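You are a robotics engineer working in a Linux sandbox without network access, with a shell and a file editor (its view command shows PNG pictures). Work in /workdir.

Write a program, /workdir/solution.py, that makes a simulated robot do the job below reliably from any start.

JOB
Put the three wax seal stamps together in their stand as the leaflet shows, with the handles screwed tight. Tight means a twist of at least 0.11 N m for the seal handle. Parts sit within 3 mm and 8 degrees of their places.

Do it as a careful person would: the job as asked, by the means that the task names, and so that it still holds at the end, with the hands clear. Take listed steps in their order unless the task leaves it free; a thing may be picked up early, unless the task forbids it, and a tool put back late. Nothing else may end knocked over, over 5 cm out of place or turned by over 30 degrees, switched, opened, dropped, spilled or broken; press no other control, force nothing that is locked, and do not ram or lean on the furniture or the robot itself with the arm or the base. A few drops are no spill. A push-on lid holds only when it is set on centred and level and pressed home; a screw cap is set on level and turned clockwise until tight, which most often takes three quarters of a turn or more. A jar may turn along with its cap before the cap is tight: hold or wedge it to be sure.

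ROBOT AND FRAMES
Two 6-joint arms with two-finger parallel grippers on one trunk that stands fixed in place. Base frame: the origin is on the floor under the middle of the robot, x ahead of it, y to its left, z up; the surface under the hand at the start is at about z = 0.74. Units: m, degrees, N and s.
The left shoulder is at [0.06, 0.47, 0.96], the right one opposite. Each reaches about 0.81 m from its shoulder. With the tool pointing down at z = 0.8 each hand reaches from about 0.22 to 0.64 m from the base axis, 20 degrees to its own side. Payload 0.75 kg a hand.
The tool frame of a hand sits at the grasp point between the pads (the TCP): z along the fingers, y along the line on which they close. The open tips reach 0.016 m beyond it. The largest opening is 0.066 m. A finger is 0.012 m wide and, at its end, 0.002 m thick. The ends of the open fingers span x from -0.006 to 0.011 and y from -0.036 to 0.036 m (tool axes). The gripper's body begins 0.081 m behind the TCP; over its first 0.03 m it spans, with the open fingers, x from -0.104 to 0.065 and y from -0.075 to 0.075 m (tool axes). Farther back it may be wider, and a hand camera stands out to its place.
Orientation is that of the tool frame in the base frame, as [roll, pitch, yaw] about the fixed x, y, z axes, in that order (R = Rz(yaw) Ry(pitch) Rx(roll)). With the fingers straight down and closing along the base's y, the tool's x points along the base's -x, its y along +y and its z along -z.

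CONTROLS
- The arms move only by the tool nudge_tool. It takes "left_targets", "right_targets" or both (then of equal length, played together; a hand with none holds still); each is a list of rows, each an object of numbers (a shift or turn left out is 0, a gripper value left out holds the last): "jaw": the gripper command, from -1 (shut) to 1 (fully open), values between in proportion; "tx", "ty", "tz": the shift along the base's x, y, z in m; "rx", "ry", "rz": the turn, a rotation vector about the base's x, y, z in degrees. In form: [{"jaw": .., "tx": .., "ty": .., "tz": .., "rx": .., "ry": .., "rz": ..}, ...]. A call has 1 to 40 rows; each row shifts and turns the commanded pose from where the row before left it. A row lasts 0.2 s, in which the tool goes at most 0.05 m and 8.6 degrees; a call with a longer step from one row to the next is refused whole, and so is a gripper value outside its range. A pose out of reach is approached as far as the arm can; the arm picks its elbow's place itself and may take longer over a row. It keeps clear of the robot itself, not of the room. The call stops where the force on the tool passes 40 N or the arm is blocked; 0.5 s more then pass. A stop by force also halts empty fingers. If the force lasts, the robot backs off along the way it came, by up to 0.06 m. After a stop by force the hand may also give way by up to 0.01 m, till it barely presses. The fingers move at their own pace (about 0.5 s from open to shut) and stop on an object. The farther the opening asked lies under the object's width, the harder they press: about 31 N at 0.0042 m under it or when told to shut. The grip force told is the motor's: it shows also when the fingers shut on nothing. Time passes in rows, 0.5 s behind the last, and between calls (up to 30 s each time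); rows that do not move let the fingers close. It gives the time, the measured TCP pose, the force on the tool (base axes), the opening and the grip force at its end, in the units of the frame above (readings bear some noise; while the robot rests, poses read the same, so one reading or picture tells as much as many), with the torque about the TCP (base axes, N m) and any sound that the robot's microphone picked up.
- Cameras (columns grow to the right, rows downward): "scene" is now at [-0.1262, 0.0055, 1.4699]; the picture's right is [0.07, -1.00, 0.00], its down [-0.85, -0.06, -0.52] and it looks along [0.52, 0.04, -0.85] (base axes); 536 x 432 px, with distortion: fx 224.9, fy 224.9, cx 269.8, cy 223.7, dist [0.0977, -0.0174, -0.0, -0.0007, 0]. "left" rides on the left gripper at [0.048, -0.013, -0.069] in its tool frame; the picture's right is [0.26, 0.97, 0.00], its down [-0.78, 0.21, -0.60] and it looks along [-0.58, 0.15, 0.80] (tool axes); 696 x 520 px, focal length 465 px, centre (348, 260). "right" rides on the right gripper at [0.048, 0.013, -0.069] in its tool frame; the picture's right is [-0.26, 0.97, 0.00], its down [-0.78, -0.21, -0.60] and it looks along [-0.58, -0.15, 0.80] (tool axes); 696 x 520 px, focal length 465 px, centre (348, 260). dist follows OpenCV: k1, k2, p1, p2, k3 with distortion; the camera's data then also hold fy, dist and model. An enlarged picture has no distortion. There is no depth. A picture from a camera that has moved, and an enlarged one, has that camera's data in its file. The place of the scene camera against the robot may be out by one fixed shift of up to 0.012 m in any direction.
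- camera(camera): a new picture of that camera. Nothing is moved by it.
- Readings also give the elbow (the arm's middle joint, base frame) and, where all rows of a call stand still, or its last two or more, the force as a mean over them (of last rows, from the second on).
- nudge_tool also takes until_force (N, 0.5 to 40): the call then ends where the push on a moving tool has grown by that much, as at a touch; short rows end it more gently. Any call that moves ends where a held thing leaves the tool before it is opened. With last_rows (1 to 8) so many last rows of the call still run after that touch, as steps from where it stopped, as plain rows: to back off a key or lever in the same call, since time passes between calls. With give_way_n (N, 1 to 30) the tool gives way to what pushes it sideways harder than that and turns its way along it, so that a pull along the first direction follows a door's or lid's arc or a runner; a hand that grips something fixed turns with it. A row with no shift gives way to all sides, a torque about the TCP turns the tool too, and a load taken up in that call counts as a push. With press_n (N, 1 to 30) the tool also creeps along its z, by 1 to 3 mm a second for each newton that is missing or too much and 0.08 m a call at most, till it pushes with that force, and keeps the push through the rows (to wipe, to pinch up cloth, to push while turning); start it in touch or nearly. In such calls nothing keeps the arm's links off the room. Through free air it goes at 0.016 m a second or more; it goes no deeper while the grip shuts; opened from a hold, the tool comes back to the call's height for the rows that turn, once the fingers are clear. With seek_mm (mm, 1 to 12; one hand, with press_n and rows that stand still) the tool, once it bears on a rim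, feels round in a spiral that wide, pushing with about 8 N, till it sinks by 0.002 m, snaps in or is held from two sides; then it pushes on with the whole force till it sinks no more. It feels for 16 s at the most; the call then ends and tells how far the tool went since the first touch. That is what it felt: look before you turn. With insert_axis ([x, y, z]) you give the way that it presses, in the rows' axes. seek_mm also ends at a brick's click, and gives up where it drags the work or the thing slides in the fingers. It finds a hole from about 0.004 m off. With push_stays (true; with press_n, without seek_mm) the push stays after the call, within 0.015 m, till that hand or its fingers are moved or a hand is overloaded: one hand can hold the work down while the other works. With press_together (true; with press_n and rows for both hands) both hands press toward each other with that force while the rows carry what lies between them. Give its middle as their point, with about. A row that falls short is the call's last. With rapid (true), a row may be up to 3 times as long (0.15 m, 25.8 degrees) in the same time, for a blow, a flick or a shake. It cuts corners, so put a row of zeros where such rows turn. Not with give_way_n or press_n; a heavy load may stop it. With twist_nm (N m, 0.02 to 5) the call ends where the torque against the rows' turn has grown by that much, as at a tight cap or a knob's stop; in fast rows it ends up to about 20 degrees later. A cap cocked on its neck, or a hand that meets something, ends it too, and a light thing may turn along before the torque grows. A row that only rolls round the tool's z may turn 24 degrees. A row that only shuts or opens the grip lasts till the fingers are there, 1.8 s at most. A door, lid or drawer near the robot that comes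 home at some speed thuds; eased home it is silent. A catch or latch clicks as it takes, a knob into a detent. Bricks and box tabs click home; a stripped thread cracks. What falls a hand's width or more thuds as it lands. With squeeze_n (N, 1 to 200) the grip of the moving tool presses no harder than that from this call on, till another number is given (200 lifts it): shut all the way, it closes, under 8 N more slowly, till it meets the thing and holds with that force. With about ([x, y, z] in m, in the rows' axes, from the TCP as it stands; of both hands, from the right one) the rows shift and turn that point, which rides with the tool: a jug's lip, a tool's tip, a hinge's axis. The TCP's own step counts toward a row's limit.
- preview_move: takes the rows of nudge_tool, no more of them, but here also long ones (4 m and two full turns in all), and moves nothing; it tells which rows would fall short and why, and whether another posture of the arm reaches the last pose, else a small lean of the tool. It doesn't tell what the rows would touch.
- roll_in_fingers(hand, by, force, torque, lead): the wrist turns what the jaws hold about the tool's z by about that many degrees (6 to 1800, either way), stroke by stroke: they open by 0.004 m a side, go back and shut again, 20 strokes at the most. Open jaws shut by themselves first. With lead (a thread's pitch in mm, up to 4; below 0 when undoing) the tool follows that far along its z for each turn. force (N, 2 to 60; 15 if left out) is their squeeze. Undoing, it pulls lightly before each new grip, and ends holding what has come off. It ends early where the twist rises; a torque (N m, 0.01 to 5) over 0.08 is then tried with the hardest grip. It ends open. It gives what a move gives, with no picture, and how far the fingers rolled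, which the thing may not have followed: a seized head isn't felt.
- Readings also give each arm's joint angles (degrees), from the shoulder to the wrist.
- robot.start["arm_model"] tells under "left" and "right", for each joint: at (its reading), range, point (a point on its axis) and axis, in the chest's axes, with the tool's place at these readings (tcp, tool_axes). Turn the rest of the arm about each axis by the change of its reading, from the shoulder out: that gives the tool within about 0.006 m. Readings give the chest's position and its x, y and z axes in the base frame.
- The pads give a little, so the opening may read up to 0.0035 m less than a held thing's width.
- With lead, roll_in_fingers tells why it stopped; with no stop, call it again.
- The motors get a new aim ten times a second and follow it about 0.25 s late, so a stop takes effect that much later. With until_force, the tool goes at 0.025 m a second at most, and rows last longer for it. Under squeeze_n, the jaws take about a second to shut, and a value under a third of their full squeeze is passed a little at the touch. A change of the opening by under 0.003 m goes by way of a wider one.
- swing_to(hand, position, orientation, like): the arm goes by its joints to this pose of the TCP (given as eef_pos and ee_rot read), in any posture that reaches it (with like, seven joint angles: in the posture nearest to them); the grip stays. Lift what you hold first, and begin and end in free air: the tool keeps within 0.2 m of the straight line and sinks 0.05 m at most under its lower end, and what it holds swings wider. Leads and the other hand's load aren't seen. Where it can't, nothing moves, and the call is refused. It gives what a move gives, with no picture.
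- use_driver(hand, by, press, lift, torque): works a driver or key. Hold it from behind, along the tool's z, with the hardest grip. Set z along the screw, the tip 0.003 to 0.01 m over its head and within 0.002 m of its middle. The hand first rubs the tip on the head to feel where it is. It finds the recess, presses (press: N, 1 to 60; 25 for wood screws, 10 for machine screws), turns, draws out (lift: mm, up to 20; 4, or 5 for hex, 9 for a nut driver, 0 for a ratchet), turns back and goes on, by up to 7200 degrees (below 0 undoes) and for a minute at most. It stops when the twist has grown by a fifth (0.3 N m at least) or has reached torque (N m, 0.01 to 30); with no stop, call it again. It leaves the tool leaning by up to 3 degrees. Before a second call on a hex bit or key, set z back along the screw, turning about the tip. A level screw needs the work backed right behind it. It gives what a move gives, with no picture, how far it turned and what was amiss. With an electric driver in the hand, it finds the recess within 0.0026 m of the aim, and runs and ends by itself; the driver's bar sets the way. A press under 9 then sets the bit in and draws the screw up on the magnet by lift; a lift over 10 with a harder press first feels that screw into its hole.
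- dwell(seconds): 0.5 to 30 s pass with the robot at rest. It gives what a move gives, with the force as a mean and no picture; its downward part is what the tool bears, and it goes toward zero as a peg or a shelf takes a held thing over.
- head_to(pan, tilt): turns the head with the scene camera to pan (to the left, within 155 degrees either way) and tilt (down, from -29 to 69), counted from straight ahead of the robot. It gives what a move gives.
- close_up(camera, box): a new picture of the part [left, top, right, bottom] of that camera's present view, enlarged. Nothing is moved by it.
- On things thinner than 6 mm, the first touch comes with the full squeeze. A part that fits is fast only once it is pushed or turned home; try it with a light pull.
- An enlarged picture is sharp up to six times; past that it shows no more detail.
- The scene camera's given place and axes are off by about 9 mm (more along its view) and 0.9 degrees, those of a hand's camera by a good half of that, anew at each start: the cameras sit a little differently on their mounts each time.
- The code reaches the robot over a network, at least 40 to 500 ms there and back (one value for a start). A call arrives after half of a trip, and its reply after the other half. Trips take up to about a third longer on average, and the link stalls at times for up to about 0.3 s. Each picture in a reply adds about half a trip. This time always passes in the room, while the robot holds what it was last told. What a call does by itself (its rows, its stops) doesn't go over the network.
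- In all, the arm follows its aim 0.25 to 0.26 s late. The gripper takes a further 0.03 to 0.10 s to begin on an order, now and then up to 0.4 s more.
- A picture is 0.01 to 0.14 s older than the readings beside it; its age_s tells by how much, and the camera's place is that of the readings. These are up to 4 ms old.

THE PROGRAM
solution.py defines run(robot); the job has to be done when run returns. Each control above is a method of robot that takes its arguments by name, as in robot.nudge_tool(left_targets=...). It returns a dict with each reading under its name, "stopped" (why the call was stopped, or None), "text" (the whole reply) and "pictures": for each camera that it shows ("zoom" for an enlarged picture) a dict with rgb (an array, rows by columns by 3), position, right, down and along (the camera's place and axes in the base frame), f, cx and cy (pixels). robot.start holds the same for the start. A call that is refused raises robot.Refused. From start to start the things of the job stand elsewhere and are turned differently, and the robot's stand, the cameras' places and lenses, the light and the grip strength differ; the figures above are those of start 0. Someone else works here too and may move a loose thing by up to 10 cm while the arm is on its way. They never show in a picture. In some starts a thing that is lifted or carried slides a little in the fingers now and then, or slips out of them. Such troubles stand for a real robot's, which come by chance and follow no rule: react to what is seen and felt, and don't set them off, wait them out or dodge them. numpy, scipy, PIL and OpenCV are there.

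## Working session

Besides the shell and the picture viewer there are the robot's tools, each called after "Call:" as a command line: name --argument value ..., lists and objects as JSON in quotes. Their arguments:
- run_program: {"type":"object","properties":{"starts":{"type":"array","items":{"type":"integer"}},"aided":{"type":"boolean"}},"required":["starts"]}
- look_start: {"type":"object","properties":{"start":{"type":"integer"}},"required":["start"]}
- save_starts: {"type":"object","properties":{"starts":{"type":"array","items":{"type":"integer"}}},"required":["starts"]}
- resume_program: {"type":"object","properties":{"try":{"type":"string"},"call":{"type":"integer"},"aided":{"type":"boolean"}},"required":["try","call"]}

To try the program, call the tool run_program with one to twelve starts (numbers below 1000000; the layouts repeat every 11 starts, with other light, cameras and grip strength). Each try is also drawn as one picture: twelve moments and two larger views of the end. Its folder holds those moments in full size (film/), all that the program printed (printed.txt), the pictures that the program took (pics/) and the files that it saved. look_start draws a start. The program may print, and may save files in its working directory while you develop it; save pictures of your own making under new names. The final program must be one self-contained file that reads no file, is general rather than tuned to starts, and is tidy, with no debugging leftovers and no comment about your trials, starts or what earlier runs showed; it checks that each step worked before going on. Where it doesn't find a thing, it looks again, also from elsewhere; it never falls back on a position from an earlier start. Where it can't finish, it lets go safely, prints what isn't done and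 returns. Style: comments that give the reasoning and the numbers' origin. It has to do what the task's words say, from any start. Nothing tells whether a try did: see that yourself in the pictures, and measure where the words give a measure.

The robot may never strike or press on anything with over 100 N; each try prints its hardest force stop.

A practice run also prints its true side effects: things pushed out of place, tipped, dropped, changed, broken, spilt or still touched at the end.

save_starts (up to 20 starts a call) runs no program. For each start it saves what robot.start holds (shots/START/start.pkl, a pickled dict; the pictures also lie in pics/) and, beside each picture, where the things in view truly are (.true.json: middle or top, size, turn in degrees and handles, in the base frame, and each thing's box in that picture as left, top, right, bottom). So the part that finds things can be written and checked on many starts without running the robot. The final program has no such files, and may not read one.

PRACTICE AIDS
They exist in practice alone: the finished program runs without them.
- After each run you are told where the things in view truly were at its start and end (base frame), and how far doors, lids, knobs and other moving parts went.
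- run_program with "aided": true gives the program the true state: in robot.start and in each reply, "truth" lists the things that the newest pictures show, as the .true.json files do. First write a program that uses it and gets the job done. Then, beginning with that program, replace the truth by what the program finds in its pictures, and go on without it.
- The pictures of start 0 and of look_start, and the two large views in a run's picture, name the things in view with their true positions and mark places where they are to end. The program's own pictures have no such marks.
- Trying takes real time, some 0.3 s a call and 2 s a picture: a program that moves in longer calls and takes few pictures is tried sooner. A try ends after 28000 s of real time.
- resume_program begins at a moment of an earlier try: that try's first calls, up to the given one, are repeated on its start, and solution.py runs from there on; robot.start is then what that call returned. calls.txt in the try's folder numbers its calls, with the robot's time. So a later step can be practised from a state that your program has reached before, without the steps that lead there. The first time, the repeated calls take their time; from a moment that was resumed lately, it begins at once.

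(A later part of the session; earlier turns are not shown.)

```bash
cd /workdir && cat src/e_arm.py src/f_world.py
```

```text
# ---------------------------------------------------------------- the arms
# Link lengths and joint ranges are those of robot.start["arm_model"]. The joints are counted here as
# azimuth, shoulder, elbow, and the wrist's roll, pitch and roll.

UPPER_ARM, FOREARM, WRIST_TO_TCP = np.hypot(0.3, 0.06), 0.3, 0.1997
CRANK = np.arctan2(0.06, 0.3)
DOWN = np.diag([-1.0, 1.0, -1.0])
OPENING = 66 * MM


def forward(shoulder, q):
    q = np.moveaxis(q, -1, 0)
    azimuth, forearm = rz(q[0]), ry(q[1] + q[2])
    wrist = azimuth @ (UPPER_ARM * ry(q[1] + CRANK) + FOREARM * forearm)
    R = azimuth @ forearm @ rz(q[3]) @ ry(q[4]) @ rz(q[5])
    return pose(R, shoulder + wrist[..., 2] + WRIST_TO_TCP * R[..., 2])


def inverse(shoulder, T):
    """Joint angles for a tool pose; for one out of reach, those of the stretched arm."""
    x, y, z = np.moveaxis(backed(T, WRIST_TO_TCP)[..., :3, 3] - shoulder, -1, 0)
    d = np.sqrt(x ** 2 + y ** 2 + z ** 2).clip(0.05, UPPER_ARM + FOREARM - 1e-6)
    azimuth, polar = np.arctan2(y, x), np.arctan2(np.hypot(x, y), z)
    upper = polar - np.arccos((UPPER_ARM ** 2 + d ** 2 - FOREARM ** 2) / (2 * UPPER_ARM * d))
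    fore = polar + np.arccos((FOREARM ** 2 + d ** 2 - UPPER_ARM ** 2) / (2 * FOREARM * d))
    M = np.moveaxis(ry(-fore) @ rz(-azimuth) @ T[..., :3, :3], (-2, -1), (0, 1))
    return np.stack([azimuth, upper - CRANK, fore - upper + CRANK, np.arctan2(M[1, 2], M[0, 2]),
                     np.arccos(M[2, 2].clip(-1, 1)), np.arctan2(M[2, 1], -M[2, 0])], -1)


def leaning(azimuth, lean):
    """Tool axes with the fingers closing level and pointing down and, by `lean`, towards that azimuth."""
    return rz(azimuth) @ ry(-lean) @ DOWN


def line(A, B, step, turn):
    """Poses from A (left out) to B, at most `step` and `turn` apart."""
    d = change(B, A)
    n = int(max(norm(d[:3]) / step, norm(d[3:]) / turn)) + 1
    return [nudged(A, d * k / n) for k in range(1, n + 1)]


class Halted(Exception):
    """A move was cut short: by force, or because the held thing left the fingers."""


class Link:
    """The robot's controls, and its newest readings."""

    def __init__(self, robot):
        self.robot, self.reading = robot, robot.start

    def call(self, name, **arguments):
        reply = getattr(self.robot, name)(**arguments)
        if "left_eef_pos" in reply:
            self.reading = reply
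        return reply


class Arm:
    """Moves the true tool, which lies off the read one, against the joints' friction."""

    # A joint is a spring (N m per radian, from the force readings) with dry friction: it moves only
    # once its aim leads it by the angles of `leads`, and rests wherever the lead lies between them.
    STIFFNESS = np.array([1.6, 2.2, 2.8, 0.7, 0.8, 0.4]) / DEG
    OFFSET = np.diag(np.array([1.0, 1.5, 1.5, 2.5, 2.5, 2.0]) * DEG) ** 2       # between motor and link
    WANDER = np.diag(np.array([0.04, 0.05, 0.08, 0.15, 0.15, 0.15]) * DEG) ** 2  # its part that goes with posture
    # Within the joints' own ranges, but the elbow stays bent by 23 degrees: straighter than that, its
    # friction reads as the 40 N that stop a move. The wrist stays bent too, or its rolls would race.
    RANGE = np.array([[-170, -98, CRANK / DEG + 23, -150, 12, -165], [170, 69.5, 165, 150, 120, 165]]) * DEG

    def __init__(self, link, belief, name):
        self.link, self.belief, self.name = link, belief, name
        self.sign = 1 if name == "left" else -1
        self.shoulder = (np.round(link.reading["chest position"], 3)
                         + link.robot.start["arm_model"][name]["point"][1])
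        self.aim, self.synced, self.parked, self.load = None, False, False, None
        self.extra_lead = np.zeros((2, 6))
        self.last_seen = self.q
        belief.put((name, "offset"), np.zeros(6), self.OFFSET)
        belief.put((name, "wander"), np.zeros(6), self.WANDER)

    def reading(self, what):
        return self.link.reading[f"{self.name}_{what}"]

    @property
    def q(self):
        R = Rotation.from_euler("xyz", self.reading("ee_rot"), degrees=True).as_matrix()
        return inverse(self.shoulder, pose(R, self.reading("eef_pos")))

    @property
    def width(self):
        return self.reading("gripper_width")

    def error(self, values=None):
        values = values or self.belief.value
        return values[self.name, "offset"] + values[self.name, "wander"]

    def pose(self, values=None):
        """Where the tool truly is, as far as is known."""
        return forward(self.shoulder, self.q + self.error(values))

    def jacobian(self, q):
        T = forward(self.shoulder, q)
        return np.array([change(forward(self.shoulder, q + d), T) for d in 1e-5 * np.eye(6)]).T / 1e-5

    def leads(self, q):
        """How far the aim has to lead each joint that is to move backwards, and forwards."""
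        out = UPPER_ARM * np.sin(q[1] + CRANK) + FOREARM * np.sin(q[1] + q[2]) - 0.5   # loads the shoulder
        return self.extra_lead + DEG * np.array([[-0.18, -2.8 - 5.4 * out, -0.87, -0.2, -0.3, -0.22],
                                                 [0.18, -0.33 - 1.5 * out, 0.08, 0.2, 0.18, 0.22]])

    def swing(self, T):
        """Goes to a read pose through free air. Rows are steps from the aim, and only this sets it outright."""
        angles = Rotation.from_matrix(T[:3, :3]).as_euler("xyz", degrees=True).round(1)
        place = T[:3, 3].round(4)
        self.link.call("swing_to", hand=self.name, position=place.tolist(), orientation=angles.tolist())
        self.aim = pose(Rotation.from_euler("xyz", angles, degrees=True).as_matrix(), place)
        self.synced = True

    def go(self, *legs):
        """Follows true joint angles through free air, and learns from how far the joints fell short."""
        move = Move(self)
        for leg in legs:
            move.through(leg).wait(1)
        move.wait(1).run()
        short = move.q - self.q
        for joint in np.flatnonzero((np.abs(move.last_run) > 1 * DEG) & (np.abs(short) < 0.8 * DEG)):
            self.extra_lead[int(move.last_run[joint] > 0), joint] += 0.15 * short[joint]

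    def straight(self, A, B, step):
        return inverse(self.shoulder, np.array(line(A, B, step, 6 * DEG)))

    def between(self, a, b):
        """A way by the joints, which keeps the wrist bent if it is bent at both ends."""
        d = change(forward(self.shoulder, b), forward(self.shoulder, a))
        n = int(max(norm(d[:3]) / 0.035, norm(d[3:]) / (7 * DEG), np.abs(b - a).max() / (9 * DEG))) + 1
        return np.linspace(a, b, n + 1)[1:]

    def raised(self, T, by):
        """T lifted, and drawn in where that would stretch an arm that is nearly straight."""
        wrist = backed(T, WRIST_TO_TCP)[..., :3, 3] - self.shoulder
        before, after = (np.linalg.norm(v, axis=-1, keepdims=True) for v in (wrist, wrist + UP * by))
        return shifted(T, (wrist + UP * by) * np.minimum(1, before.clip(0.56) / after) - wrist)

    def strain(self, tools):
        """A cost that grows from 0 as a tool pose brings a joint near the end of its range; infinite beyond."""
        q = inverse(self.shoulder, tools) - self.error()
        left = np.minimum(q - self.RANGE[0], self.RANGE[1] - q)
        nearness = (1 - left / (np.array([10, 4, 17, 130, 18, 145]) * DEG)).clip(0)
        return np.where(left > 0, [1, 1, 4, 1, 1.5, 1.2] * nearness ** 2, np.inf).sum(-1)

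    def trim(self, point, goal, within):
        """Brings a point of the tool over a goal. The azimuth and the wrist's pitch do it, since they
        have the least friction; the tool tilts by a third of a degree for each millimetre."""
        for _ in range(4):
            tool = self.pose()
            miss = (goal - apply(tool, point))[:2]
            if norm(miss) < within:
                break
            J = self.jacobian(self.q)
            J = (J[:3] + np.cross(J[3:].T, tool[:3, :3] @ point).T)[:2]
            step = np.zeros(6)
            step[[0, 4]] = np.linalg.solve(J[:, [0, 4]], miss)
            step[np.linalg.norm(J, axis=0) * np.abs(step) < within / 2] = 0
            Move(self).through([self.q + self.error() + step.clip(-2 * DEG, 2 * DEG)]).wait(1).run()
        return norm((goal - apply(self.pose(), point))[:2])


class Move:
    """Collects one arm's rows, with the aim leading each joint by what its friction takes."""

    def __init__(self, arm):
        self.arm, self.rows = arm, []
        self.q, self.push, self.last_run = arm.q, np.zeros(6), np.zeros(6)
        back, ahead = arm.leads(self.q)
        # 0 where the joint is about to move backwards, 1 where forwards.
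        self.taut = np.clip((inverse(arm.shoulder, arm.aim) - self.q - back) / (ahead - back), 0, 1)

    def _aim(self, taut):
        arm = self.arm
        back, ahead = arm.leads(self.q)
        goal = forward(arm.shoulder, self.q + back + taut * (ahead - back) + self.push)
        for T in line(arm.aim, goal, 0.049, 8.55 * DEG):
            d = change(T, arm.aim)
            d = np.r_[d[:3].round(4), (d[3:] / DEG).round(2)]   # as the robot rounds them
            arm.aim = nudged(arm.aim, np.r_[d[:3], d[3:] * DEG])
            self.rows.append(dict(zip(("tx", "ty", "tz", "rx", "ry", "rz"), d.tolist())))

    def _push(self, down):
        return -down * self.arm.jacobian(self.q)[2] / Arm.STIFFNESS if down else np.zeros(6)

    def through(self, route, down=0.0):
        """Goes through true joint angles, a row for each, pressing down with `down` newtons meanwhile."""
        for k, goal in enumerate(route):
            step = goal - self.arm.error() - self.q
            self.last_run = np.where(step * self.last_run < 0, step, self.last_run + step)
            taut = np.clip(self.taut + step / (0.1 * DEG), 0, 1)
            if k == 0 and abs(taut - self.taut)[1:3].max() > 0.3:
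                # Shoulder and elbow first take up their slack, or the other joints would run ahead.
                self._aim(0.15 * self.taut + 0.85 * taut)
            self.q, self.taut = self.q + step, taut
            self.push = self._push(down)
            self._aim(taut)
        return self

    def press(self, down, rows=1):
        """Changes the downward push where the tool stands."""
        first, last = self.push, self._push(down)
        for k in range(1, rows + 1):
            self.push = first + (last - first) * k / rows
            self._aim(self.taut)
        return self

    def open(self, width):
        self.rows.append({"jaw": round(float(np.clip(2 * width / OPENING - 1, -1, 1)), 3)})
        return self

    def shut(self):
        return self.open(0)

    def wait(self, rows):
        self.rows += [{}] * rows
        return self

    def run(self, **options):
        arm = self.arm
        for first in range(0, len(self.rows), 40):
            reply = arm.link.call("nudge_tool", **{f"{arm.name}_targets": self.rows[first:first + 40]}, **options)
            if reply["stopped"]:
                arm.aim, arm.synced = forward(arm.shoulder, arm.q), False
                raise Halted(reply["stopped"])


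# ---------------------------------------------------------------- things and sightings

class Thing:
    """Something whose pose is believed relative to its base: the table, another thing, or an arm."""

    def __init__(self, belief, kind):
        self.belief, self.kind, self.shape = belief, kind, kind.shape
        self.base, self.found, self.failed_grips = None, False, []

    def __str__(self):
        return self.kind.name

    def put(self, base, T, doubt):
        self.base, self.found = base, True
        self.belief.put(self, T, doubt)

    @property
    def loose(self):
        return self.found and self.base is None

    @property
    def local(self):
        return self.belief.value[self]

    def pose(self, values=None):
        values = values or self.belief.value
        if self.base is None:
            return shifted(values[self], UP * values["table"])
        return self.base.pose(values) @ values[self]


class Shot:
    """A picture, with its camera's pose as a function of what is believed."""

    def __init__(self, view, camera, arm=None):
        self.view, self.camera, self.arm = view, camera, arm


class World:
    """The robot's cameras and what they have shown."""

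    def __init__(self, robot):
        self.link, self.belief = Link(robot), Belief()
        self.stand, self.board, self.leaflet = (Thing(self.belief, kind) for kind in (STAND, BOARD, LEAFLET))
        self.dies = [Thing(self.belief, die) for _, die, _ in STAMPS]
        self.collars = [Thing(self.belief, COLLAR) for _ in STAMPS]
        self.handles = [Thing(self.belief, handle) for _, _, handle in STAMPS]
        self.parts = self.dies + self.collars + self.handles
        self.arms = [Arm(self.link, self.belief, name) for name in ("left", "right")]
        self.belief.put("table", [TABLE], np.array([[(3 * MM) ** 2]]))
        self.belief.put("scene", np.eye(4), covariance(8 * MM, 0.7 * DEG))
        for arm in self.arms:
            told = View(robot.start["pictures"][arm.name]).told
            arm.told_mount = inv(forward(arm.shoulder, arm.q)) @ told
            self.belief.put((arm.name, "mount"), arm.told_mount, covariance(5 * MM, 0.4 * DEG))

    @property
    def things(self):
        """All whose place is known."""
        return [thing for thing in [self.stand, self.board, self.leaflet] + self.parts if thing.found]

    @property
    def table(self):
        return float(self.belief.value["table"][0])

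    def picture(self, camera, zoom=1):
        if zoom == 1:
            return View(self.link.call("camera", camera=camera)["pictures"][camera])
        middle = np.array(self.link.robot.start["pictures"][camera]["rgb"].shape[1::-1]) / 2
        box = np.r_[middle * (1 - 1 / zoom), middle * (1 + 1 / zoom)].astype(int).tolist()
        return View(self.link.call("close_up", camera=camera, box=box)["pictures"]["zoom"])

    def overlook(self, points):
        """The scene camera's sharpest view of all these points, from as many enlargements as that takes."""
        whole = self.link.call("camera", camera="scene")["pictures"]["scene"]
        axes = np.array([whole["right"], whole["down"], whole["along"]])
        lens = np.array([[whole["f"], 0, whole["cx"]], [0, whole.get("fy", whole["f"]), whole["cy"]], [0, 0, 1]])
        pixels = cv2.projectPoints((points - whole["position"]) @ axes.T, np.zeros(3), np.zeros(3), lens,
                                   np.array(whole.get("dist", [0] * 5), float))[0][:, 0]
        size = np.array(whole["rgb"].shape[1::-1])
        tile = np.ceil(size / 6)
        low, high = pixels.min(0).clip(0, size), pixels.max(0).clip(0, size)
        counts = np.ceil((high - low) / (tile - 4)).astype(int).clip(1)
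        pictures = []
        for k in np.ndindex(*counts):
            corner = ((low + high - tile) / 2 + (k - (counts - 1) / 2) * (tile - 4)).clip(0, size - tile)
            box = np.r_[corner, corner + tile].astype(int).tolist()
            pictures.append(self.link.call("close_up", camera="scene", box=box)["pictures"]["zoom"])
        view = View(stitched(pictures))
        return Shot(view, lambda values: view.told @ values["scene"])

    def find_mount(self, arm):
        """Finds where the hand's camera truly sits, from its view of the fingers at two openings."""
        sights = []
        for width in (50 * MM, 14 * MM):
            Move(arm).open(width).run()
            sights.append((self.picture(arm.name), finger_shape(arm.width)))

        def relation(values):
            return inv(values[arm.name, "mount"])

        T, _, S = self.belief.expect(relation)
        view, shape = sights[0]
        found = max((view.slide(shape, shifted(T, UP * depth * MM), 90, blur=6) for depth in range(-12, 13, 4)),
                    key=lambda found: found[0])[1]
        fit = fit_pose(sights, pose(T[:3, :3], found[:3, 3]), np.linalg.inv(S), (16, 12, 8, 6, 4, 3, 2, 1.5, 1.5),
                       expected=T)
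        if fit.support > 0.4:
            self.belief.learn(relation, fit)
        return fit.support > 0.4

    def shoot(self, arm, zoom=1):
        """A picture from a hand's camera."""
        view = self.picture(arm.name, zoom)
        q = inverse(arm.shoulder, view.told @ inv(arm.told_mount))
        # The arm's error is taken to change once its joints have gone some 20 degrees, or 5 at the shoulder.
        gone = norm((q - arm.last_seen) / np.array([10, 10, 20, 40, 20, 40]) / DEG)
        self.belief.fade((arm.name, "wander"), np.exp(-0.03 - gone), arm.WANDER)
        arm.last_seen = q
        return Shot(view, lambda v: forward(arm.shoulder, q + arm.error(v)) @ v[arm.name, "mount"], arm)

    def relation(self, shot, thing):
        if shot.arm is not None and thing.base is shot.arm:
            return lambda values: inv(values[shot.arm.name, "mount"]) @ values[thing]
        return lambda values: inv(shot.camera(values)) @ thing.pose(values)

    def in_front(self, shot, thing):
        """The shapes that may hide some of the thing, with their poses in the camera's frame."""
        values, view = self.belief.value, shot.view
        pixels = view.project(apply(self.relation(shot, thing)(values), thing.shape.points))
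        low, high = pixels.min(0), pixels.max(0)
        others = []
        for other in self.things:
            if other is not thing and other is not self.leaflet:
                T = self.relation(shot, other)(values)
                points = apply(T, other.shape.points)
                pixels = view.project(points)
                if points[:, 2].max() > 0 and (pixels.max(0) > low).all() and (pixels.min(0) < high).all():
                    others.append((other.shape, T))
        return others + self.fingers(shot)

    def fingers(self, shot):
        back = inv(shot.camera(self.belief.value))
        return [(finger_mask(arm.width), back @ arm.pose()) for arm in self.arms if arm is shot.arm or not arm.parked]

    def fit(self, shot, thing, tries=16):
        """Fits the thing to the shot, searching as widely as its place is in doubt. Nothing is learned yet."""
        T, _, S = self.belief.expect(self.relation(shot, thing))
        view, others, prior = shot.view, self.in_front(shot, thing), np.linalg.inv(S)
        points = view.outline(thing.shape, T, others, spacing=8)[0]
        if len(points) < 6:
            return Fit(T, np.zeros((6, 6)), 0.0, 0)
        middle = points.mean(0)
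        H = view.jacobian(np.array([middle, middle]), np.eye(2), T[:3, 3])
        doubt = np.sqrt(np.linalg.eigvalsh(H @ S @ H.T)[-1])   # in pixels
        starts = [T]
        if doubt > 2 and tries:
            # Poses are drawn that differ in all but their place in the picture, which the slide finds.
            gain = S @ H.T @ np.linalg.inv(H @ S @ H.T + 0.01 * np.eye(2))
            draws = np.random.default_rng(0).standard_normal((tries, 6)) @ np.linalg.cholesky(S).T
            found = []
            for d in np.vstack([np.zeros(6), draws]):
                d = d - gain @ H @ d
                score, slid = view.slide(thing.shape, nudged(T, d), 3.5 * doubt + 3, others, blur=3)
                on_thing = apply(inv(T), middle)
                shift = view.project(apply(slid, on_thing)) - view.project(middle)
                found.append((score, nudged(T, d + gain @ shift), slid, on_thing))
            for _, start, slid, on_thing in sorted(found, key=lambda f: -f[0])[:3]:
                here = apply(start, on_thing)
                starts.append(shifted(start, unit(apply(slid, on_thing)) * norm(here) - here))
        fits = [fit_pose([(view, thing.shape)], start, prior, others=others, expected=T) for start in starts]
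        for fit in fits:
            fit.surprise = float(change(fit.T, T) @ prior @ change(fit.T, T))
        return max(fits, key=lambda fit: fit.support - 0.002 * fit.surprise)

    def see(self, shot, thing, least=0.3, tries=16):
        """Learns from the shot where the thing is. False if it isn't where it may be, None if that is out of sight."""
        fit = self.fit(shot, thing, tries)
        if fit.support < least or fit.count < 20:
            return False if fit.count >= 50 and fit.support < least / 2 else None
        self.belief.learn(self.relation(shot, thing), fit)
        return True
```

```bash
cd /workdir && cat src/g_find.py src/h_plan.py
```

```text
# ---------------------------------------------------------------- finding things whose place is unknown

WORK_AREA = np.array([[0.22, -0.42], [0.78, 0.48]])   # the table, as far as the hands can work on it


def beyond(thing, point):
    """How far a point lies outside the stand or the board, seen from above; below 0 inside."""
    return float((np.abs(apply(inv(thing.pose()), point)[:2]) - thing.kind.solids[0, 3:5]).max())


def peaks(image, radius, least, most):
    """Pixels of the highest local maxima."""
    v, u = np.nonzero((image >= cv2.dilate(image, np.ones((2 * radius + 1,) * 2))) & (image > least))
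    found = []
    for k in np.argsort(-image[v, u]):
        if len(found) < most and all(np.hypot(u[k] - a, v[k] - b) > radius for a, b in found):
            found.append((u[k], v[k]))
    return np.array(found, float)


class Sighting:
    """A way to explain a patch of a picture: a kind of thing in a pose, standing level or not."""

    def __init__(self, kind, T, level, score):
        self.kind, self.T, self.level, self.score = kind, T, level, score
        self.middle = apply(T, kind.middle)


class Search:
    """Goes through one shot for things, trying each in every way that it may rest."""

    def __init__(self, world, shot):
        self.world, self.shot, self.view = world, shot, shot.view
        self.tints = {name: self.view.tint(name) for name in ("red", "teal", "gold")}
        self.grey = np.percentile(self.view.tone[::4, ::4, 2], 25)
        self.take_stock()

    def take_stock(self):
        """Notes where the camera is, and what the known things account for in the picture."""
        world, view = self.world, self.view
        self.camera, self.table = self.shot.camera(world.belief.value), world.table
        self.back = inv(self.camera)
        self.known = {thing: (thing.shape, self.back @ thing.pose()) for thing in world.things}
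        for fingers in world.fingers(self.shot):
            view.free[view.silhouette(*fingers)] = 0
        self.explained = np.zeros_like(view.free)
        for shape, T in self.known.values():
            for u, v in view.outline(shape, T, spacing=1.5)[1].round().astype(int).tolist():
                cv2.circle(self.explained, (u, v), 2, 1, -1)

    def on_level(self, pixel, z):
        ray = np.concatenate([(pixel - self.view.centre) / self.view.f, np.ones_like(pixel[..., :1])], -1)
        ray = ray @ self.camera[:3, :3].T
        return self.camera[:3, 3] + ray * (z - self.camera[2, 3]) / np.minimum(ray[..., 2:], -1e-3)

    def rested(self, kind, rest, pixel):
        """The resting pose moved to where its middle shows at that pixel, on whatever surface is there."""
        height = apply(rest, kind.middle)[2]
        level = self.table + (BOARD_TOP if kind is STAND else 0)
        if kind.width:
            for thing, top in ((self.world.board, BOARD_TOP), (self.world.stand, BOARD_TOP + STAND_TOP)):
                # On top its middle can't overhang, and below it can't reach into the edge.
                on, below = (beyond(thing, self.on_level(pixel, z + height)) for z in (self.table + top, level))
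                if on < 0 or on < 9 * MM - below:
                    level = self.table + top
        return shifted(rest, np.r_[self.on_level(pixel, level + height)[:2], level])

    def doubt(self, kind, T, level, shift):
        tilt = 0.3 * DEG if level else 8 * DEG
        sure = level and not (kind.width and abs(beyond(self.world.board, T[:3, 3])) < 12 * MM)
        return covariance([shift, shift, 0.3 * MM if sure else 4 * MM], [tilt, tilt, 15 * DEG], about=T[:3, :3] @ kind.middle)

    def fitted(self, kind, T, level):
        view, turn = self.view, np.kron(np.eye(2), self.back[:3, :3])
        others = [known for thing, known in self.known.items() if thing is not self.world.leaflet
                  and (not thing.kind.width or norm(thing.pose()[:3, 3] - T[:3, 3]) < 0.15)]
        prior = np.linalg.inv(turn @ self.doubt(kind, T, level, 20 * MM) @ turn.T)
        T = fit_pose([(view, kind.shape)], self.back @ T, prior, (4, 3, 2, 1.5, 1.2), others).T
        # Only edges that nothing else explains speak for it; the rest of its outline counts as chance.
        whole = view.outline(kind.shape, T, clip=not kind.width)[1]
        _, pixels, normals = view.outline(kind.shape, T, others)
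        own = self.explained[tuple(pixels.round().astype(int).T[::-1])] == 0
        if own.sum() < 10:
            return Sighting(kind, self.camera @ T, level, 0.0)

        def share(points):   # lines that fall together, as on a rim seen edge on, count once
            return 1 / np.exp(-np.sum((points[:, None] - whole) ** 2, 2) / 6).sum(1).clip(1)

        strength = view.match(pixels[own], normals[own], 1.2)[1]
        score = 0.2 + (strength - 0.2) @ share(pixels[own]) / share(whole).sum()
        if kind.width:
            inside, edge, around = (view.silhouette(kind.shape, T, grow) for grow in (0, 2, 5))
            if kind.tint:   # it has to fill its colour's patch
                score *= self.tints[kind.tint][inside].mean() * (1 - self.tints[kind.tint][around & ~edge].mean())
            else:           # steel mirrors wood on its sides, but its top is grey; wood lies 0.25 above that
                score *= np.clip((self.grey + 0.28 - np.percentile(view.tone[inside, 2], 20)) / 0.14, 0.3, 1)
                score *= 1 - sum(tint[inside].mean() for tint in self.tints.values())
        return Sighting(kind, self.camera @ T, level, score * (1 if level else 0.85))

    def slid(self, kind, rest, pixel, reach):
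        score, T = self.view.slide(kind.shape, self.back @ self.rested(kind, rest, pixel), reach)
        return score, rest, self.view.project(apply(T, kind.middle))

    def sightings(self, kind, pixel, reach, yaws=None):
        """The best few poses of such a thing within `reach` pixels of that one."""
        found = []
        for number, (rest, repeat) in enumerate(kind.rests):
            slid = [self.slid(kind, pose(rz(yaw)) @ rest, pixel, reach)
                    for yaw in (np.arange(0, max(repeat - DEG, DEG), 15 * DEG) if yaws is None else yaws)]
            for score, turned, at in sorted(slid, key=lambda s: -s[0])[:2]:
                if score > 0.3:
                    at = self.slid(kind, turned, at, reach / 2)[2]   # again, as it is seen from there
                    found.append(self.fitted(kind, self.rested(kind, turned, at), number == 0))
        return found

    def accept(self, thing, sighting):
        T = sighting.T
        if sighting.level:   # the fit has given a little where nothing can
            rest = pose(rz(heading(T[:3, 0]))) @ thing.kind.rests[0][0]
            T = self.rested(thing.kind, rest, self.view.project(apply(self.back, sighting.middle)))
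        elif thing.kind is COLLAR and T[:3, 2] @ (T[:3, 3] - self.world.board.pose()[:3, 3]) < 0:
            # Its ends look alike. If it has tipped off the board, its top is the one that points away.
            T = T @ pose(ry(np.pi), UP * COLLAR_LENGTH)
        thing.put(None, shifted(T, -UP * self.table), self.doubt(thing.kind, T, sighting.level, 0.05))
        thing.found = bool(self.world.see(self.shot, thing, least=0.2, tries=0))
        self.take_stock()
        return thing.found

    def large(self, thing, xs):
        """Looks for the stand or the leaflet, which face the robot."""
        height = apply(thing.kind.rests[0][0], thing.kind.middle)[2]
        sightings = []
        for x, y in itertools.product(xs, (-0.15, 0, 0.15)):
            pixel = self.view.project(apply(self.back, (x, y, self.table + height)))
            sightings += self.sightings(thing.kind, pixel, 120, np.arange(-24, 25, 2) * DEG)
        best = max(sightings, key=lambda s: s.score, default=None)
        if best and best.score > 0.35:
            self.accept(thing, best)

    def open_ground(self):
        """The pixels where a lost part may show: over the work area, and not on a known part or the leaflet."""
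        pixels = np.dstack(np.meshgrid(np.arange(self.view.width), np.arange(self.view.height))).astype(np.float32)
        places = self.on_level(pixels, self.table + 0.02)[..., :2]
        ground = ((places > WORK_AREA[0]) & (places < WORK_AREA[1])).all(2) & (self.view.free > 0)
        for thing, known in self.known.items():
            if thing.kind.width or thing is self.world.leaflet:
                ground &= ~self.view.silhouette(*known)
        return ground

    def parts(self):
        """Looks for the parts whose place is unknown; the coloured ones first, as they may hide a collar."""
        distance = norm(self.on_level(self.view.centre, self.table) - self.camera[:3, 3])
        radius = int(np.clip(9 * MM * self.view.f / distance, 8, 40))   # a collar's, in pixels
        for tint in ("red", "teal", "gold", None):
            lost = [part for part in self.world.parts if not part.found and part.kind.tint == tint]
            if not lost:
                continue
            if tint:
                seeds = peaks(cv2.GaussianBlur(self.tints[tint], (0, 0), radius) * self.open_ground(), 2 * radius, 0.3, 8)
            else:
                seeds = peaks(self.view.roundness(radius) * self.open_ground(), radius, 0.02, 40)
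            sightings = [sighting for kind in dict.fromkeys(part.kind for part in lost) for seed in seeds
                         for sighting in self.sightings(kind, seed, (2.5 if tint else 1.6) * radius)]
            while sightings:
                best = sightings.pop(int(np.argmax([sighting.score for sighting in sightings])))
                part = next((part for part in lost if part.kind is best.kind and not part.found), None)
                if part and best.score > 0.2 and self.accept(part, best):
                    gaps = [norm(sighting.middle - best.middle) for sighting in sightings]
                    sightings = [s if gap > 45 * MM else self.fitted(s.kind, s.T, s.level)
                                 for s, gap in zip(sightings, gaps) if gap > 16 * MM]


# ---------------------------------------------------------------- room for the hand

PAD = np.array([3, 0, 11]) * MM   # the middle of the fingers' pads, in the tool frame
APPROACH = 45 * MM                # how far the open hand comes and goes along its fingers
SPARE = 16 * MM                   # how much wider than a part the fingers open

# The stand lies beyond the reach of a hand that points straight down, so the hand leans. All its
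# poses are taken from this grid of azimuths and leans, in which the fingers close level.
STEP = 7.5 * DEG
AZIMUTHS = np.arange(48) * STEP
LEANS = np.arange(-55, 76, 5) * DEG
GRID = leaning(AZIMUTHS[:, None], LEANS)

# Costs are in points: 1 is a mild drawback, as of a joint near its limit or a near miss.
TRANSFER = 3.0   # for setting a part down and picking it up again
BLOCKED = 6.0    # for a loose part that has to be moved away first


def gripping(point, axes=GRID):
    return pose(axes, point - axes @ PAD)


def hand_balls(arm, opening):
    """The hand as balls in the tool frame: middle, radius, and the gap that is comfortable there."""
    balls = [(x, y, -95, 16) for x in (-14, 14) for y in np.linspace(-62, 62, 7)]   # the fingers' rail
    balls += [(54, -14.5 * arm.sign, -78, 13), (36, -13 * arm.sign, -88, 8),        # the camera on its stalk
              (-85, 0, -115, 30), (-50, 0, -115, 22),                               # the block opposite
              (0, 0, -125, 40), (0, 0, -165, 42), (0, 0, -200, 50)]                 # motor and wrist
    sections = np.array([(-81, -27, 27, 0, 42), (-60, -29, 23, 4, 36), (-25, -16.6, 16.4, 4, 20.4), (16.8, -1.7, 8.3, 0, 1.6)])
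    for z in (16.8, 11, 4, -4, -13, -25, -37, -49, -61, -72):
        x0, x1, y0, y1 = (np.interp(z, sections[:, 0], column) for column in sections.T[1:])
        skin = [(x, y1) for x in np.linspace(x0, x1, int((x1 - x0) / 9) + 2)]
        skin += itertools.product((x0, x1), (y0, (y0 + y1) / 2))
        balls += [(x, side * (y + opening / MM / 2), z, 0) for x, y in skin for side in (1, -1)]
    balls = np.array(balls) * MM
    # The fingertips' place is known best, as the camera watches them.
    return np.c_[balls, np.minimum(2 * MM + 0.12 * np.linalg.norm(balls[:, :3] - PAD, axis=1), 15 * MM)]


def sweeps(costs):
    """From the costs round a ring of azimuths (last axis), by how many steps the hand can turn clockwise."""
    able = np.array([np.roll(costs < 3, k, -1) for k in range(17)])
    return np.logical_and.accumulate(able).sum(0) - 1


class Room:
    """What stands in the hands' way."""

    def __init__(self, world, without=None):
        self.table = world.table
        self.obstacles = {thing: (thing.kind.solids, thing.pose()) for thing in world.things
                          if thing is not without and thing.base not in world.arms}
        self.movable = [part for part in world.parts if part.loose]

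    def add_hand(self, arm):
        self.obstacles[arm] = np.array([slab(70, 110, -80, 20), slab(175, 155, -150, -65, at=(-20, 0)),
                                        slab(100, 100, -250, -150)]), arm.pose()
        return self

    def leeway(self, tools, balls):
        """For each obstacle and tool pose, the least gap as a share of the comfortable one, at most 1."""
        flat = tools.reshape(-1, 4, 4)
        points = balls[:, :3] @ flat[:, :3, :3].swapaxes(1, 2) + flat[:, None, :3, 3]
        radius, comfort = balls[:, 3], balls[:, 4]
        floor = self.table + 25 * MM * (points[..., 0] < WORK_AREA[0, 0])   # the robot's own plate
        shares = {"table": ((points[..., 2] - floor - radius) / comfort).min(1)}
        low, high = points.min(0) - (radius + comfort)[:, None], points.max(0) + (radius + comfort)[:, None]
        for owner, (solids, T) in self.obstacles.items():
            for solid in solids:
                middle, extent = apply(T, solid[:3]), np.abs(T[:3, :3]) @ solid[3:6]
                near = ((low < middle + extent) & (high > middle - extent)).all(1)
                if near.any():
                    x, y, z = np.moveaxis(np.abs((points[:, near] - middle) @ T[:3, :3]) - solid[3:6], -1, 0)
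                    beside = np.hypot((x + solid[6]).clip(0), (y + solid[6]).clip(0)) - solid[6]
                    gap = np.hypot(beside.clip(0), z.clip(0)) - radius[near]
                    shares[owner] = np.minimum(shares.get(owner, 1), (gap / comfort[near]).min(1))
        return {owner: share.clip(0, 1).reshape(tools.shape[:-2]) for owner, share in shares.items()}

    def crowding(self, arm, tools, opening, approach=APPROACH):
        """What each obstacle adds to the cost of coming to these tool poses."""
        way = backed(tools[..., None, :, :], approach * np.array([[0], [0.5], [1]]))
        return {owner: np.where(share.min(-1) > 0.3, 4 * (1 - share.min(-1)) ** 2, BLOCKED if owner in self.movable else np.inf)
                for owner, share in self.leeway(way, hand_balls(arm, opening)).items()}

    def costs(self, arm, tools, opening, approach=APPROACH):
        """The cost of coming to each tool pose along the fingers, and of rising from it."""
        cost = np.array(arm.strain(tools) + 0.2 * arm.strain(backed(tools, approach))
                        + 0.2 * arm.strain(arm.raised(tools, approach)))
        able = np.isfinite(cost)
        if able.any():
            cost[able] += sum(self.crowding(arm, tools[able], opening, approach).values())
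        return cost

    def route(self, arm, goal):
        """Legs up, across and down to the goal, as low as clears everything by 2 cm: what slips falls less."""
        balls = hand_balls(arm, arm.width)[:, :4]
        if arm.load:
            points = np.unique((apply(arm.load.local, arm.load.shape.points) / (5 * MM)).round(), axis=0) * 5 * MM
            balls = np.vstack([balls, np.c_[points, np.zeros(len(points))]])
        balls = np.c_[balls, np.full(len(balls), 20 * MM)]
        start, routes = arm.pose(), []
        for height in max(start[2, 3], goal[2, 3]) + np.arange(16) * 15 * MM:
            a, b = (inverse(arm.shoulder, arm.raised(T, height - T[2, 3])).clip(*Arm.RANGE) for T in (start, goal))
            way = forward(arm.shoulder, np.linspace(a, b, 2 * len(arm.between(a, b)) + 1))
            routes.append((min(share.min() for share in self.leeway(way, balls).values()), a, b))
            if routes[-1][0] == 1:
                break
        _, a, b = max(routes, key=lambda route: route[0])
        corners = [inverse(arm.shoulder, start), a, b, inverse(arm.shoulder, goal)]
        return [arm.between(a, b) for a, b in zip(corners, corners[1:]) if np.abs(a - b).max() > 0.1 * DEG]

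    def viewpoint(self, arm, target, azimuth, lean, distance=0.25):
        """A tool pose from which the hand's camera looks at the target, about as wished; None if there is none."""
        tools = pose(GRID, target - GRID @ apply(arm.told_mount, UP * distance))
        cost = (self.costs(arm, tools, OPENING, 0) + (wrap(AZIMUTHS[:, None] - azimuth) / (25 * DEG)) ** 2
                + ((LEANS - lean) / (20 * DEG)) ** 2)
        balls = hand_balls(arm, OPENING)
        balls[:, 4] = 30 * MM
        able = np.isfinite(cost)
        if able.any():
            cost[able] += np.where(np.min(list(self.leeway(tools[able], balls).values()), 0) < 1, np.inf, 0)
        return tools[cheapest(cost)] if np.isfinite(cost.min()) else None

    def spots(self, avoid):
        """A few free places on the table between the robot and the board, where both arms work at ease."""
        places = np.array([(x, y, self.table) for x in np.arange(0.27, 0.42, 0.02) for y in np.arange(-0.3, 0.31, 0.02)])
        worth = -2 * np.abs(places[:, 1])
        for owner, share in self.leeway(pose(p=places), np.array([[0, 0, 5 * MM, 0, 0.1]])).items():
            if owner != "table":
                worth -= np.where(share < 0.45, np.inf, 2 * (1 - share) ** 2)
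        for point in avoid:
            worth[np.linalg.norm((places - point)[:, :2], axis=1) < 0.14] -= 10
        spots = []
        while len(spots) < 5 and np.isfinite(worth.max()):
            spots.append(places[worth.argmax()])
            worth[np.linalg.norm(places - spots[-1], axis=1) < 0.07] = -np.inf
        return np.array(spots)


def cheapest(costs):
    return np.unravel_index(np.argmin(costs), costs.shape)


# ---------------------------------------------------------------- planning a part's way to its seat

class Seat:
    """A part's place in the finished set: `local` on its base, which the part meets `entry` above there."""

    def __init__(self, parts, stand, below, local, entry, threaded=False):
        self.parts, self.kind, self.stand, self.below = parts, parts[0].kind, stand, below
        self.local, self.entry, self.threaded = pose(p=local), entry, threaded
        self.part, self.done, self.tries = None, False, 0
        self.turned, self.twists = 0.0, []   # of a handle: how far so far, and against what at each stroke's end

    @property
    def die(self):
        """The seat of the die that carries this one."""
        return self.below.die if self.below else self

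    @property
    def base(self):
        return self.die.part if self.below else self.stand

    def pose(self, values=None):
        return (self.base.pose(values) if self.base else self.die.pose(values)) @ self.local


def grip_point(kind, T):
    """Where the pads meet a part; on a lying one, high enough to keep the fingertips off the ground."""
    point = apply(T, UP * kind.grip)
    point[2] = max(point[2], apply(T, kind.shape.points)[:, 2].min() + 10 * MM)
    return point


class Plan:
    """The next grip on a part, chosen by the cost of all that has to follow.

    The lean of the fingers against the part's axis stays while it is held. Where no one grip suits
    both its present place and its seat, it is stood on a free spot and gripped again. A lying part is
    stood up by a change of lean, after being laid down nearer if that is needed.
    Tables of costs are indexed by spot, arm, azimuth and lean.
    """

    def __init__(self, world, part, seat, avoid=()):
        self.part, self.kind, self.seat, self.arms = part, part.kind, seat, world.arms
        self.room, self.opening = Room(world, part), part.kind.width + SPARE
        self.spots = self.room.spots([seat.pose()[:3, 3], *avoid])
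        self.period = max(1, round(self.kind.period / STEP))
        T = part.pose()
        self.upright, self.lying = lean_of(T) < 5 * DEG, lean_of(T) > 60 * DEG
        self.first = heading(T[:3, 0] if self.upright else -T[:3, 2])   # the part's own azimuths count from here
        self.axis = rz(-self.first) @ T[:3, 2]
        self.arm, self.axes, self.direct = None, None, False

        seating = self.table(seat.pose(), heading(seat.pose()[:3, 0]))
        seating += self.cramped(seating.swapaxes(1, 2)).swapaxes(1, 2)
        self.seating = seating.reshape(2, -1, self.period, len(LEANS)).min(1)[:, np.arange(48) % self.period]
        upright = np.array([self.table(pose(p=spot)) for spot in self.spots])
        self.from_upright = TRANSFER + np.stack(
            [(np.roll(upright, -yaw, 2) + self.seating).min((1, 2, 3)) for yaw in range(48)], 1)
        self.standing = (upright.min(2) + self.from_upright.min(1)[:, None, None]).min(0)
        self.staging = self.standing_up(self.axis)
        if self.lying:
            self.rest = self.kind.resting(rz(-self.first) @ T[:3, :3])
            lying = np.array([self.table(shifted(self.rest, spot)) for spot in self.spots])
            self.from_lying = TRANSFER + np.stack(
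                [(lying + self.askew(axis) + self.standing_up(axis)).min((1, 2, 3)) for axis in rz(AZIMUTHS) @ self.axis], 1)
            along, against = ((np.roll(lying, -side, 2) + self.from_lying[:, None, :, None]).min((0, 2))[:, None]
                              for side in (0, 24))
            self.staging = np.minimum(self.staging, np.where(np.cos(AZIMUTHS[:, None]) > 0, along, against))

    def choose(self, aside=False, filled=None):
        """Chooses the grip and returns its cost: for a move `aside` only, or with another seat `filled` first."""
        self.direct = self.upright and not aside
        if filled:
            self.room.obstacles[filled] = filled.kind.solids, filled.pose()
        costs = self.table(self.part.pose(), self.first) + self.askew(self.axis)
        costs += np.minimum(self.staging, self.seating) if self.direct else self.staging
        self.room.obstacles.pop(filled, None)
        for arm, axes in self.part.failed_grips:   # a grip that has failed is avoided, with those within 15 degrees
            costs[self.arms.index(arm)] += 2 * np.exp(10 * (np.sum(rz(self.first) @ GRID * axes, (2, 3)) - 3))
        arm, azimuth, lean = cheapest(costs)
        self.arm, self.axes = self.arms[arm], rz(self.first) @ GRID[azimuth, lean]
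        return costs.min()

    def table(self, T, first=0.0):
        """The cost of each arm's grips on the part at T. At a middling lean the camera sees most."""
        tools = gripping(grip_point(self.kind, T), rz(first) @ GRID)
        costs = np.array([self.room.costs(arm, tools, self.opening) for arm in self.arms])
        return costs + ((LEANS - 25 * DEG) / (50 * DEG)) ** 2

    def cramped(self, ring):
        """The cost of too little room to start a handle on its thread."""
        return np.interp(sweeps(ring) * STEP / DEG, (30, 45, 90), (20, 2, 0)) * self.seat.threaded

    @staticmethod
    def slant(axis):
        """Each grip's lean against a part's axis."""
        return wrap(LEANS + np.arctan2(axis[0] * np.cos(AZIMUTHS) + axis[1] * np.sin(AZIMUTHS), axis[2])[:, None])

    def askew(self, axis):
        """The cost of fingers that don't close square to the axis, or that meet a die's base."""
        off = np.arcsin(np.abs(GRID[..., 1] @ axis))
        return np.where((off < 25 * DEG) & (np.abs(self.slant(axis)) < self.kind.slant), (off / (10 * DEG)) ** 2, np.inf)

    def standing_up(self, axis):
        """The cost that follows each grip if the part is stood on a spot, if need be a little tilted."""
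        tilt = (self.slant(axis)[..., None] - LEANS) / max(self.kind.sway, 2.6 * DEG)
        cost = (self.standing[:, None, None] + np.where(np.abs(tilt) <= 1, tilt ** 2 * (self.kind.sway > 0), np.inf)).min(-1)
        return np.where(np.abs(GRID[..., 1] @ axis) < np.sin(8 * DEG), cost, np.inf)

    def grip(self):
        return gripping(grip_point(self.kind, self.part.pose()), self.axes)

    def destination(self, local):
        """For the part held at `local`: where to put it, and whether that is its seat; None if nowhere."""
        yaws, options = pose(rz(AZIMUTHS), self.spots[:, None]), []
        for share in (0, -0.5, 0.5, -1, 1) if self.kind.sway else (0,):
            options.append((yaws @ self.kind.resting(rot(local[1, :3] * share * self.kind.sway)), self.from_upright + share ** 2))
        if self.lying:
            options.append((yaws @ self.rest, self.from_lying))
        if self.direct:
            options.append((self.seat.pose() @ pose(rz(AZIMUTHS[::self.period])), 0))
        best = np.inf, None, False
        for targets, later in options:
            cost, seated = self.room.costs(self.arm, targets @ inv(local), self.opening), targets.ndim == 3
            cost += self.cramped(cost) if seated else np.minimum(later, 100)
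            if cost.min() < best[0]:
                best = cost.min(), targets[cheapest(cost)], seated
        return best[1:]

    def blockers(self):
        """The loose parts in the way of the grip, or of putting the part down."""
        grip = self.grip()
        local = inv(grip) @ self.part.pose()
        target = self.destination(local)[0]
        tools = np.array([grip] if target is None else [grip, target @ inv(local)])
        return [owner for owner, cost in self.room.crowding(self.arm, tools, self.opening).items() if cost.max() == BLOCKED]
```

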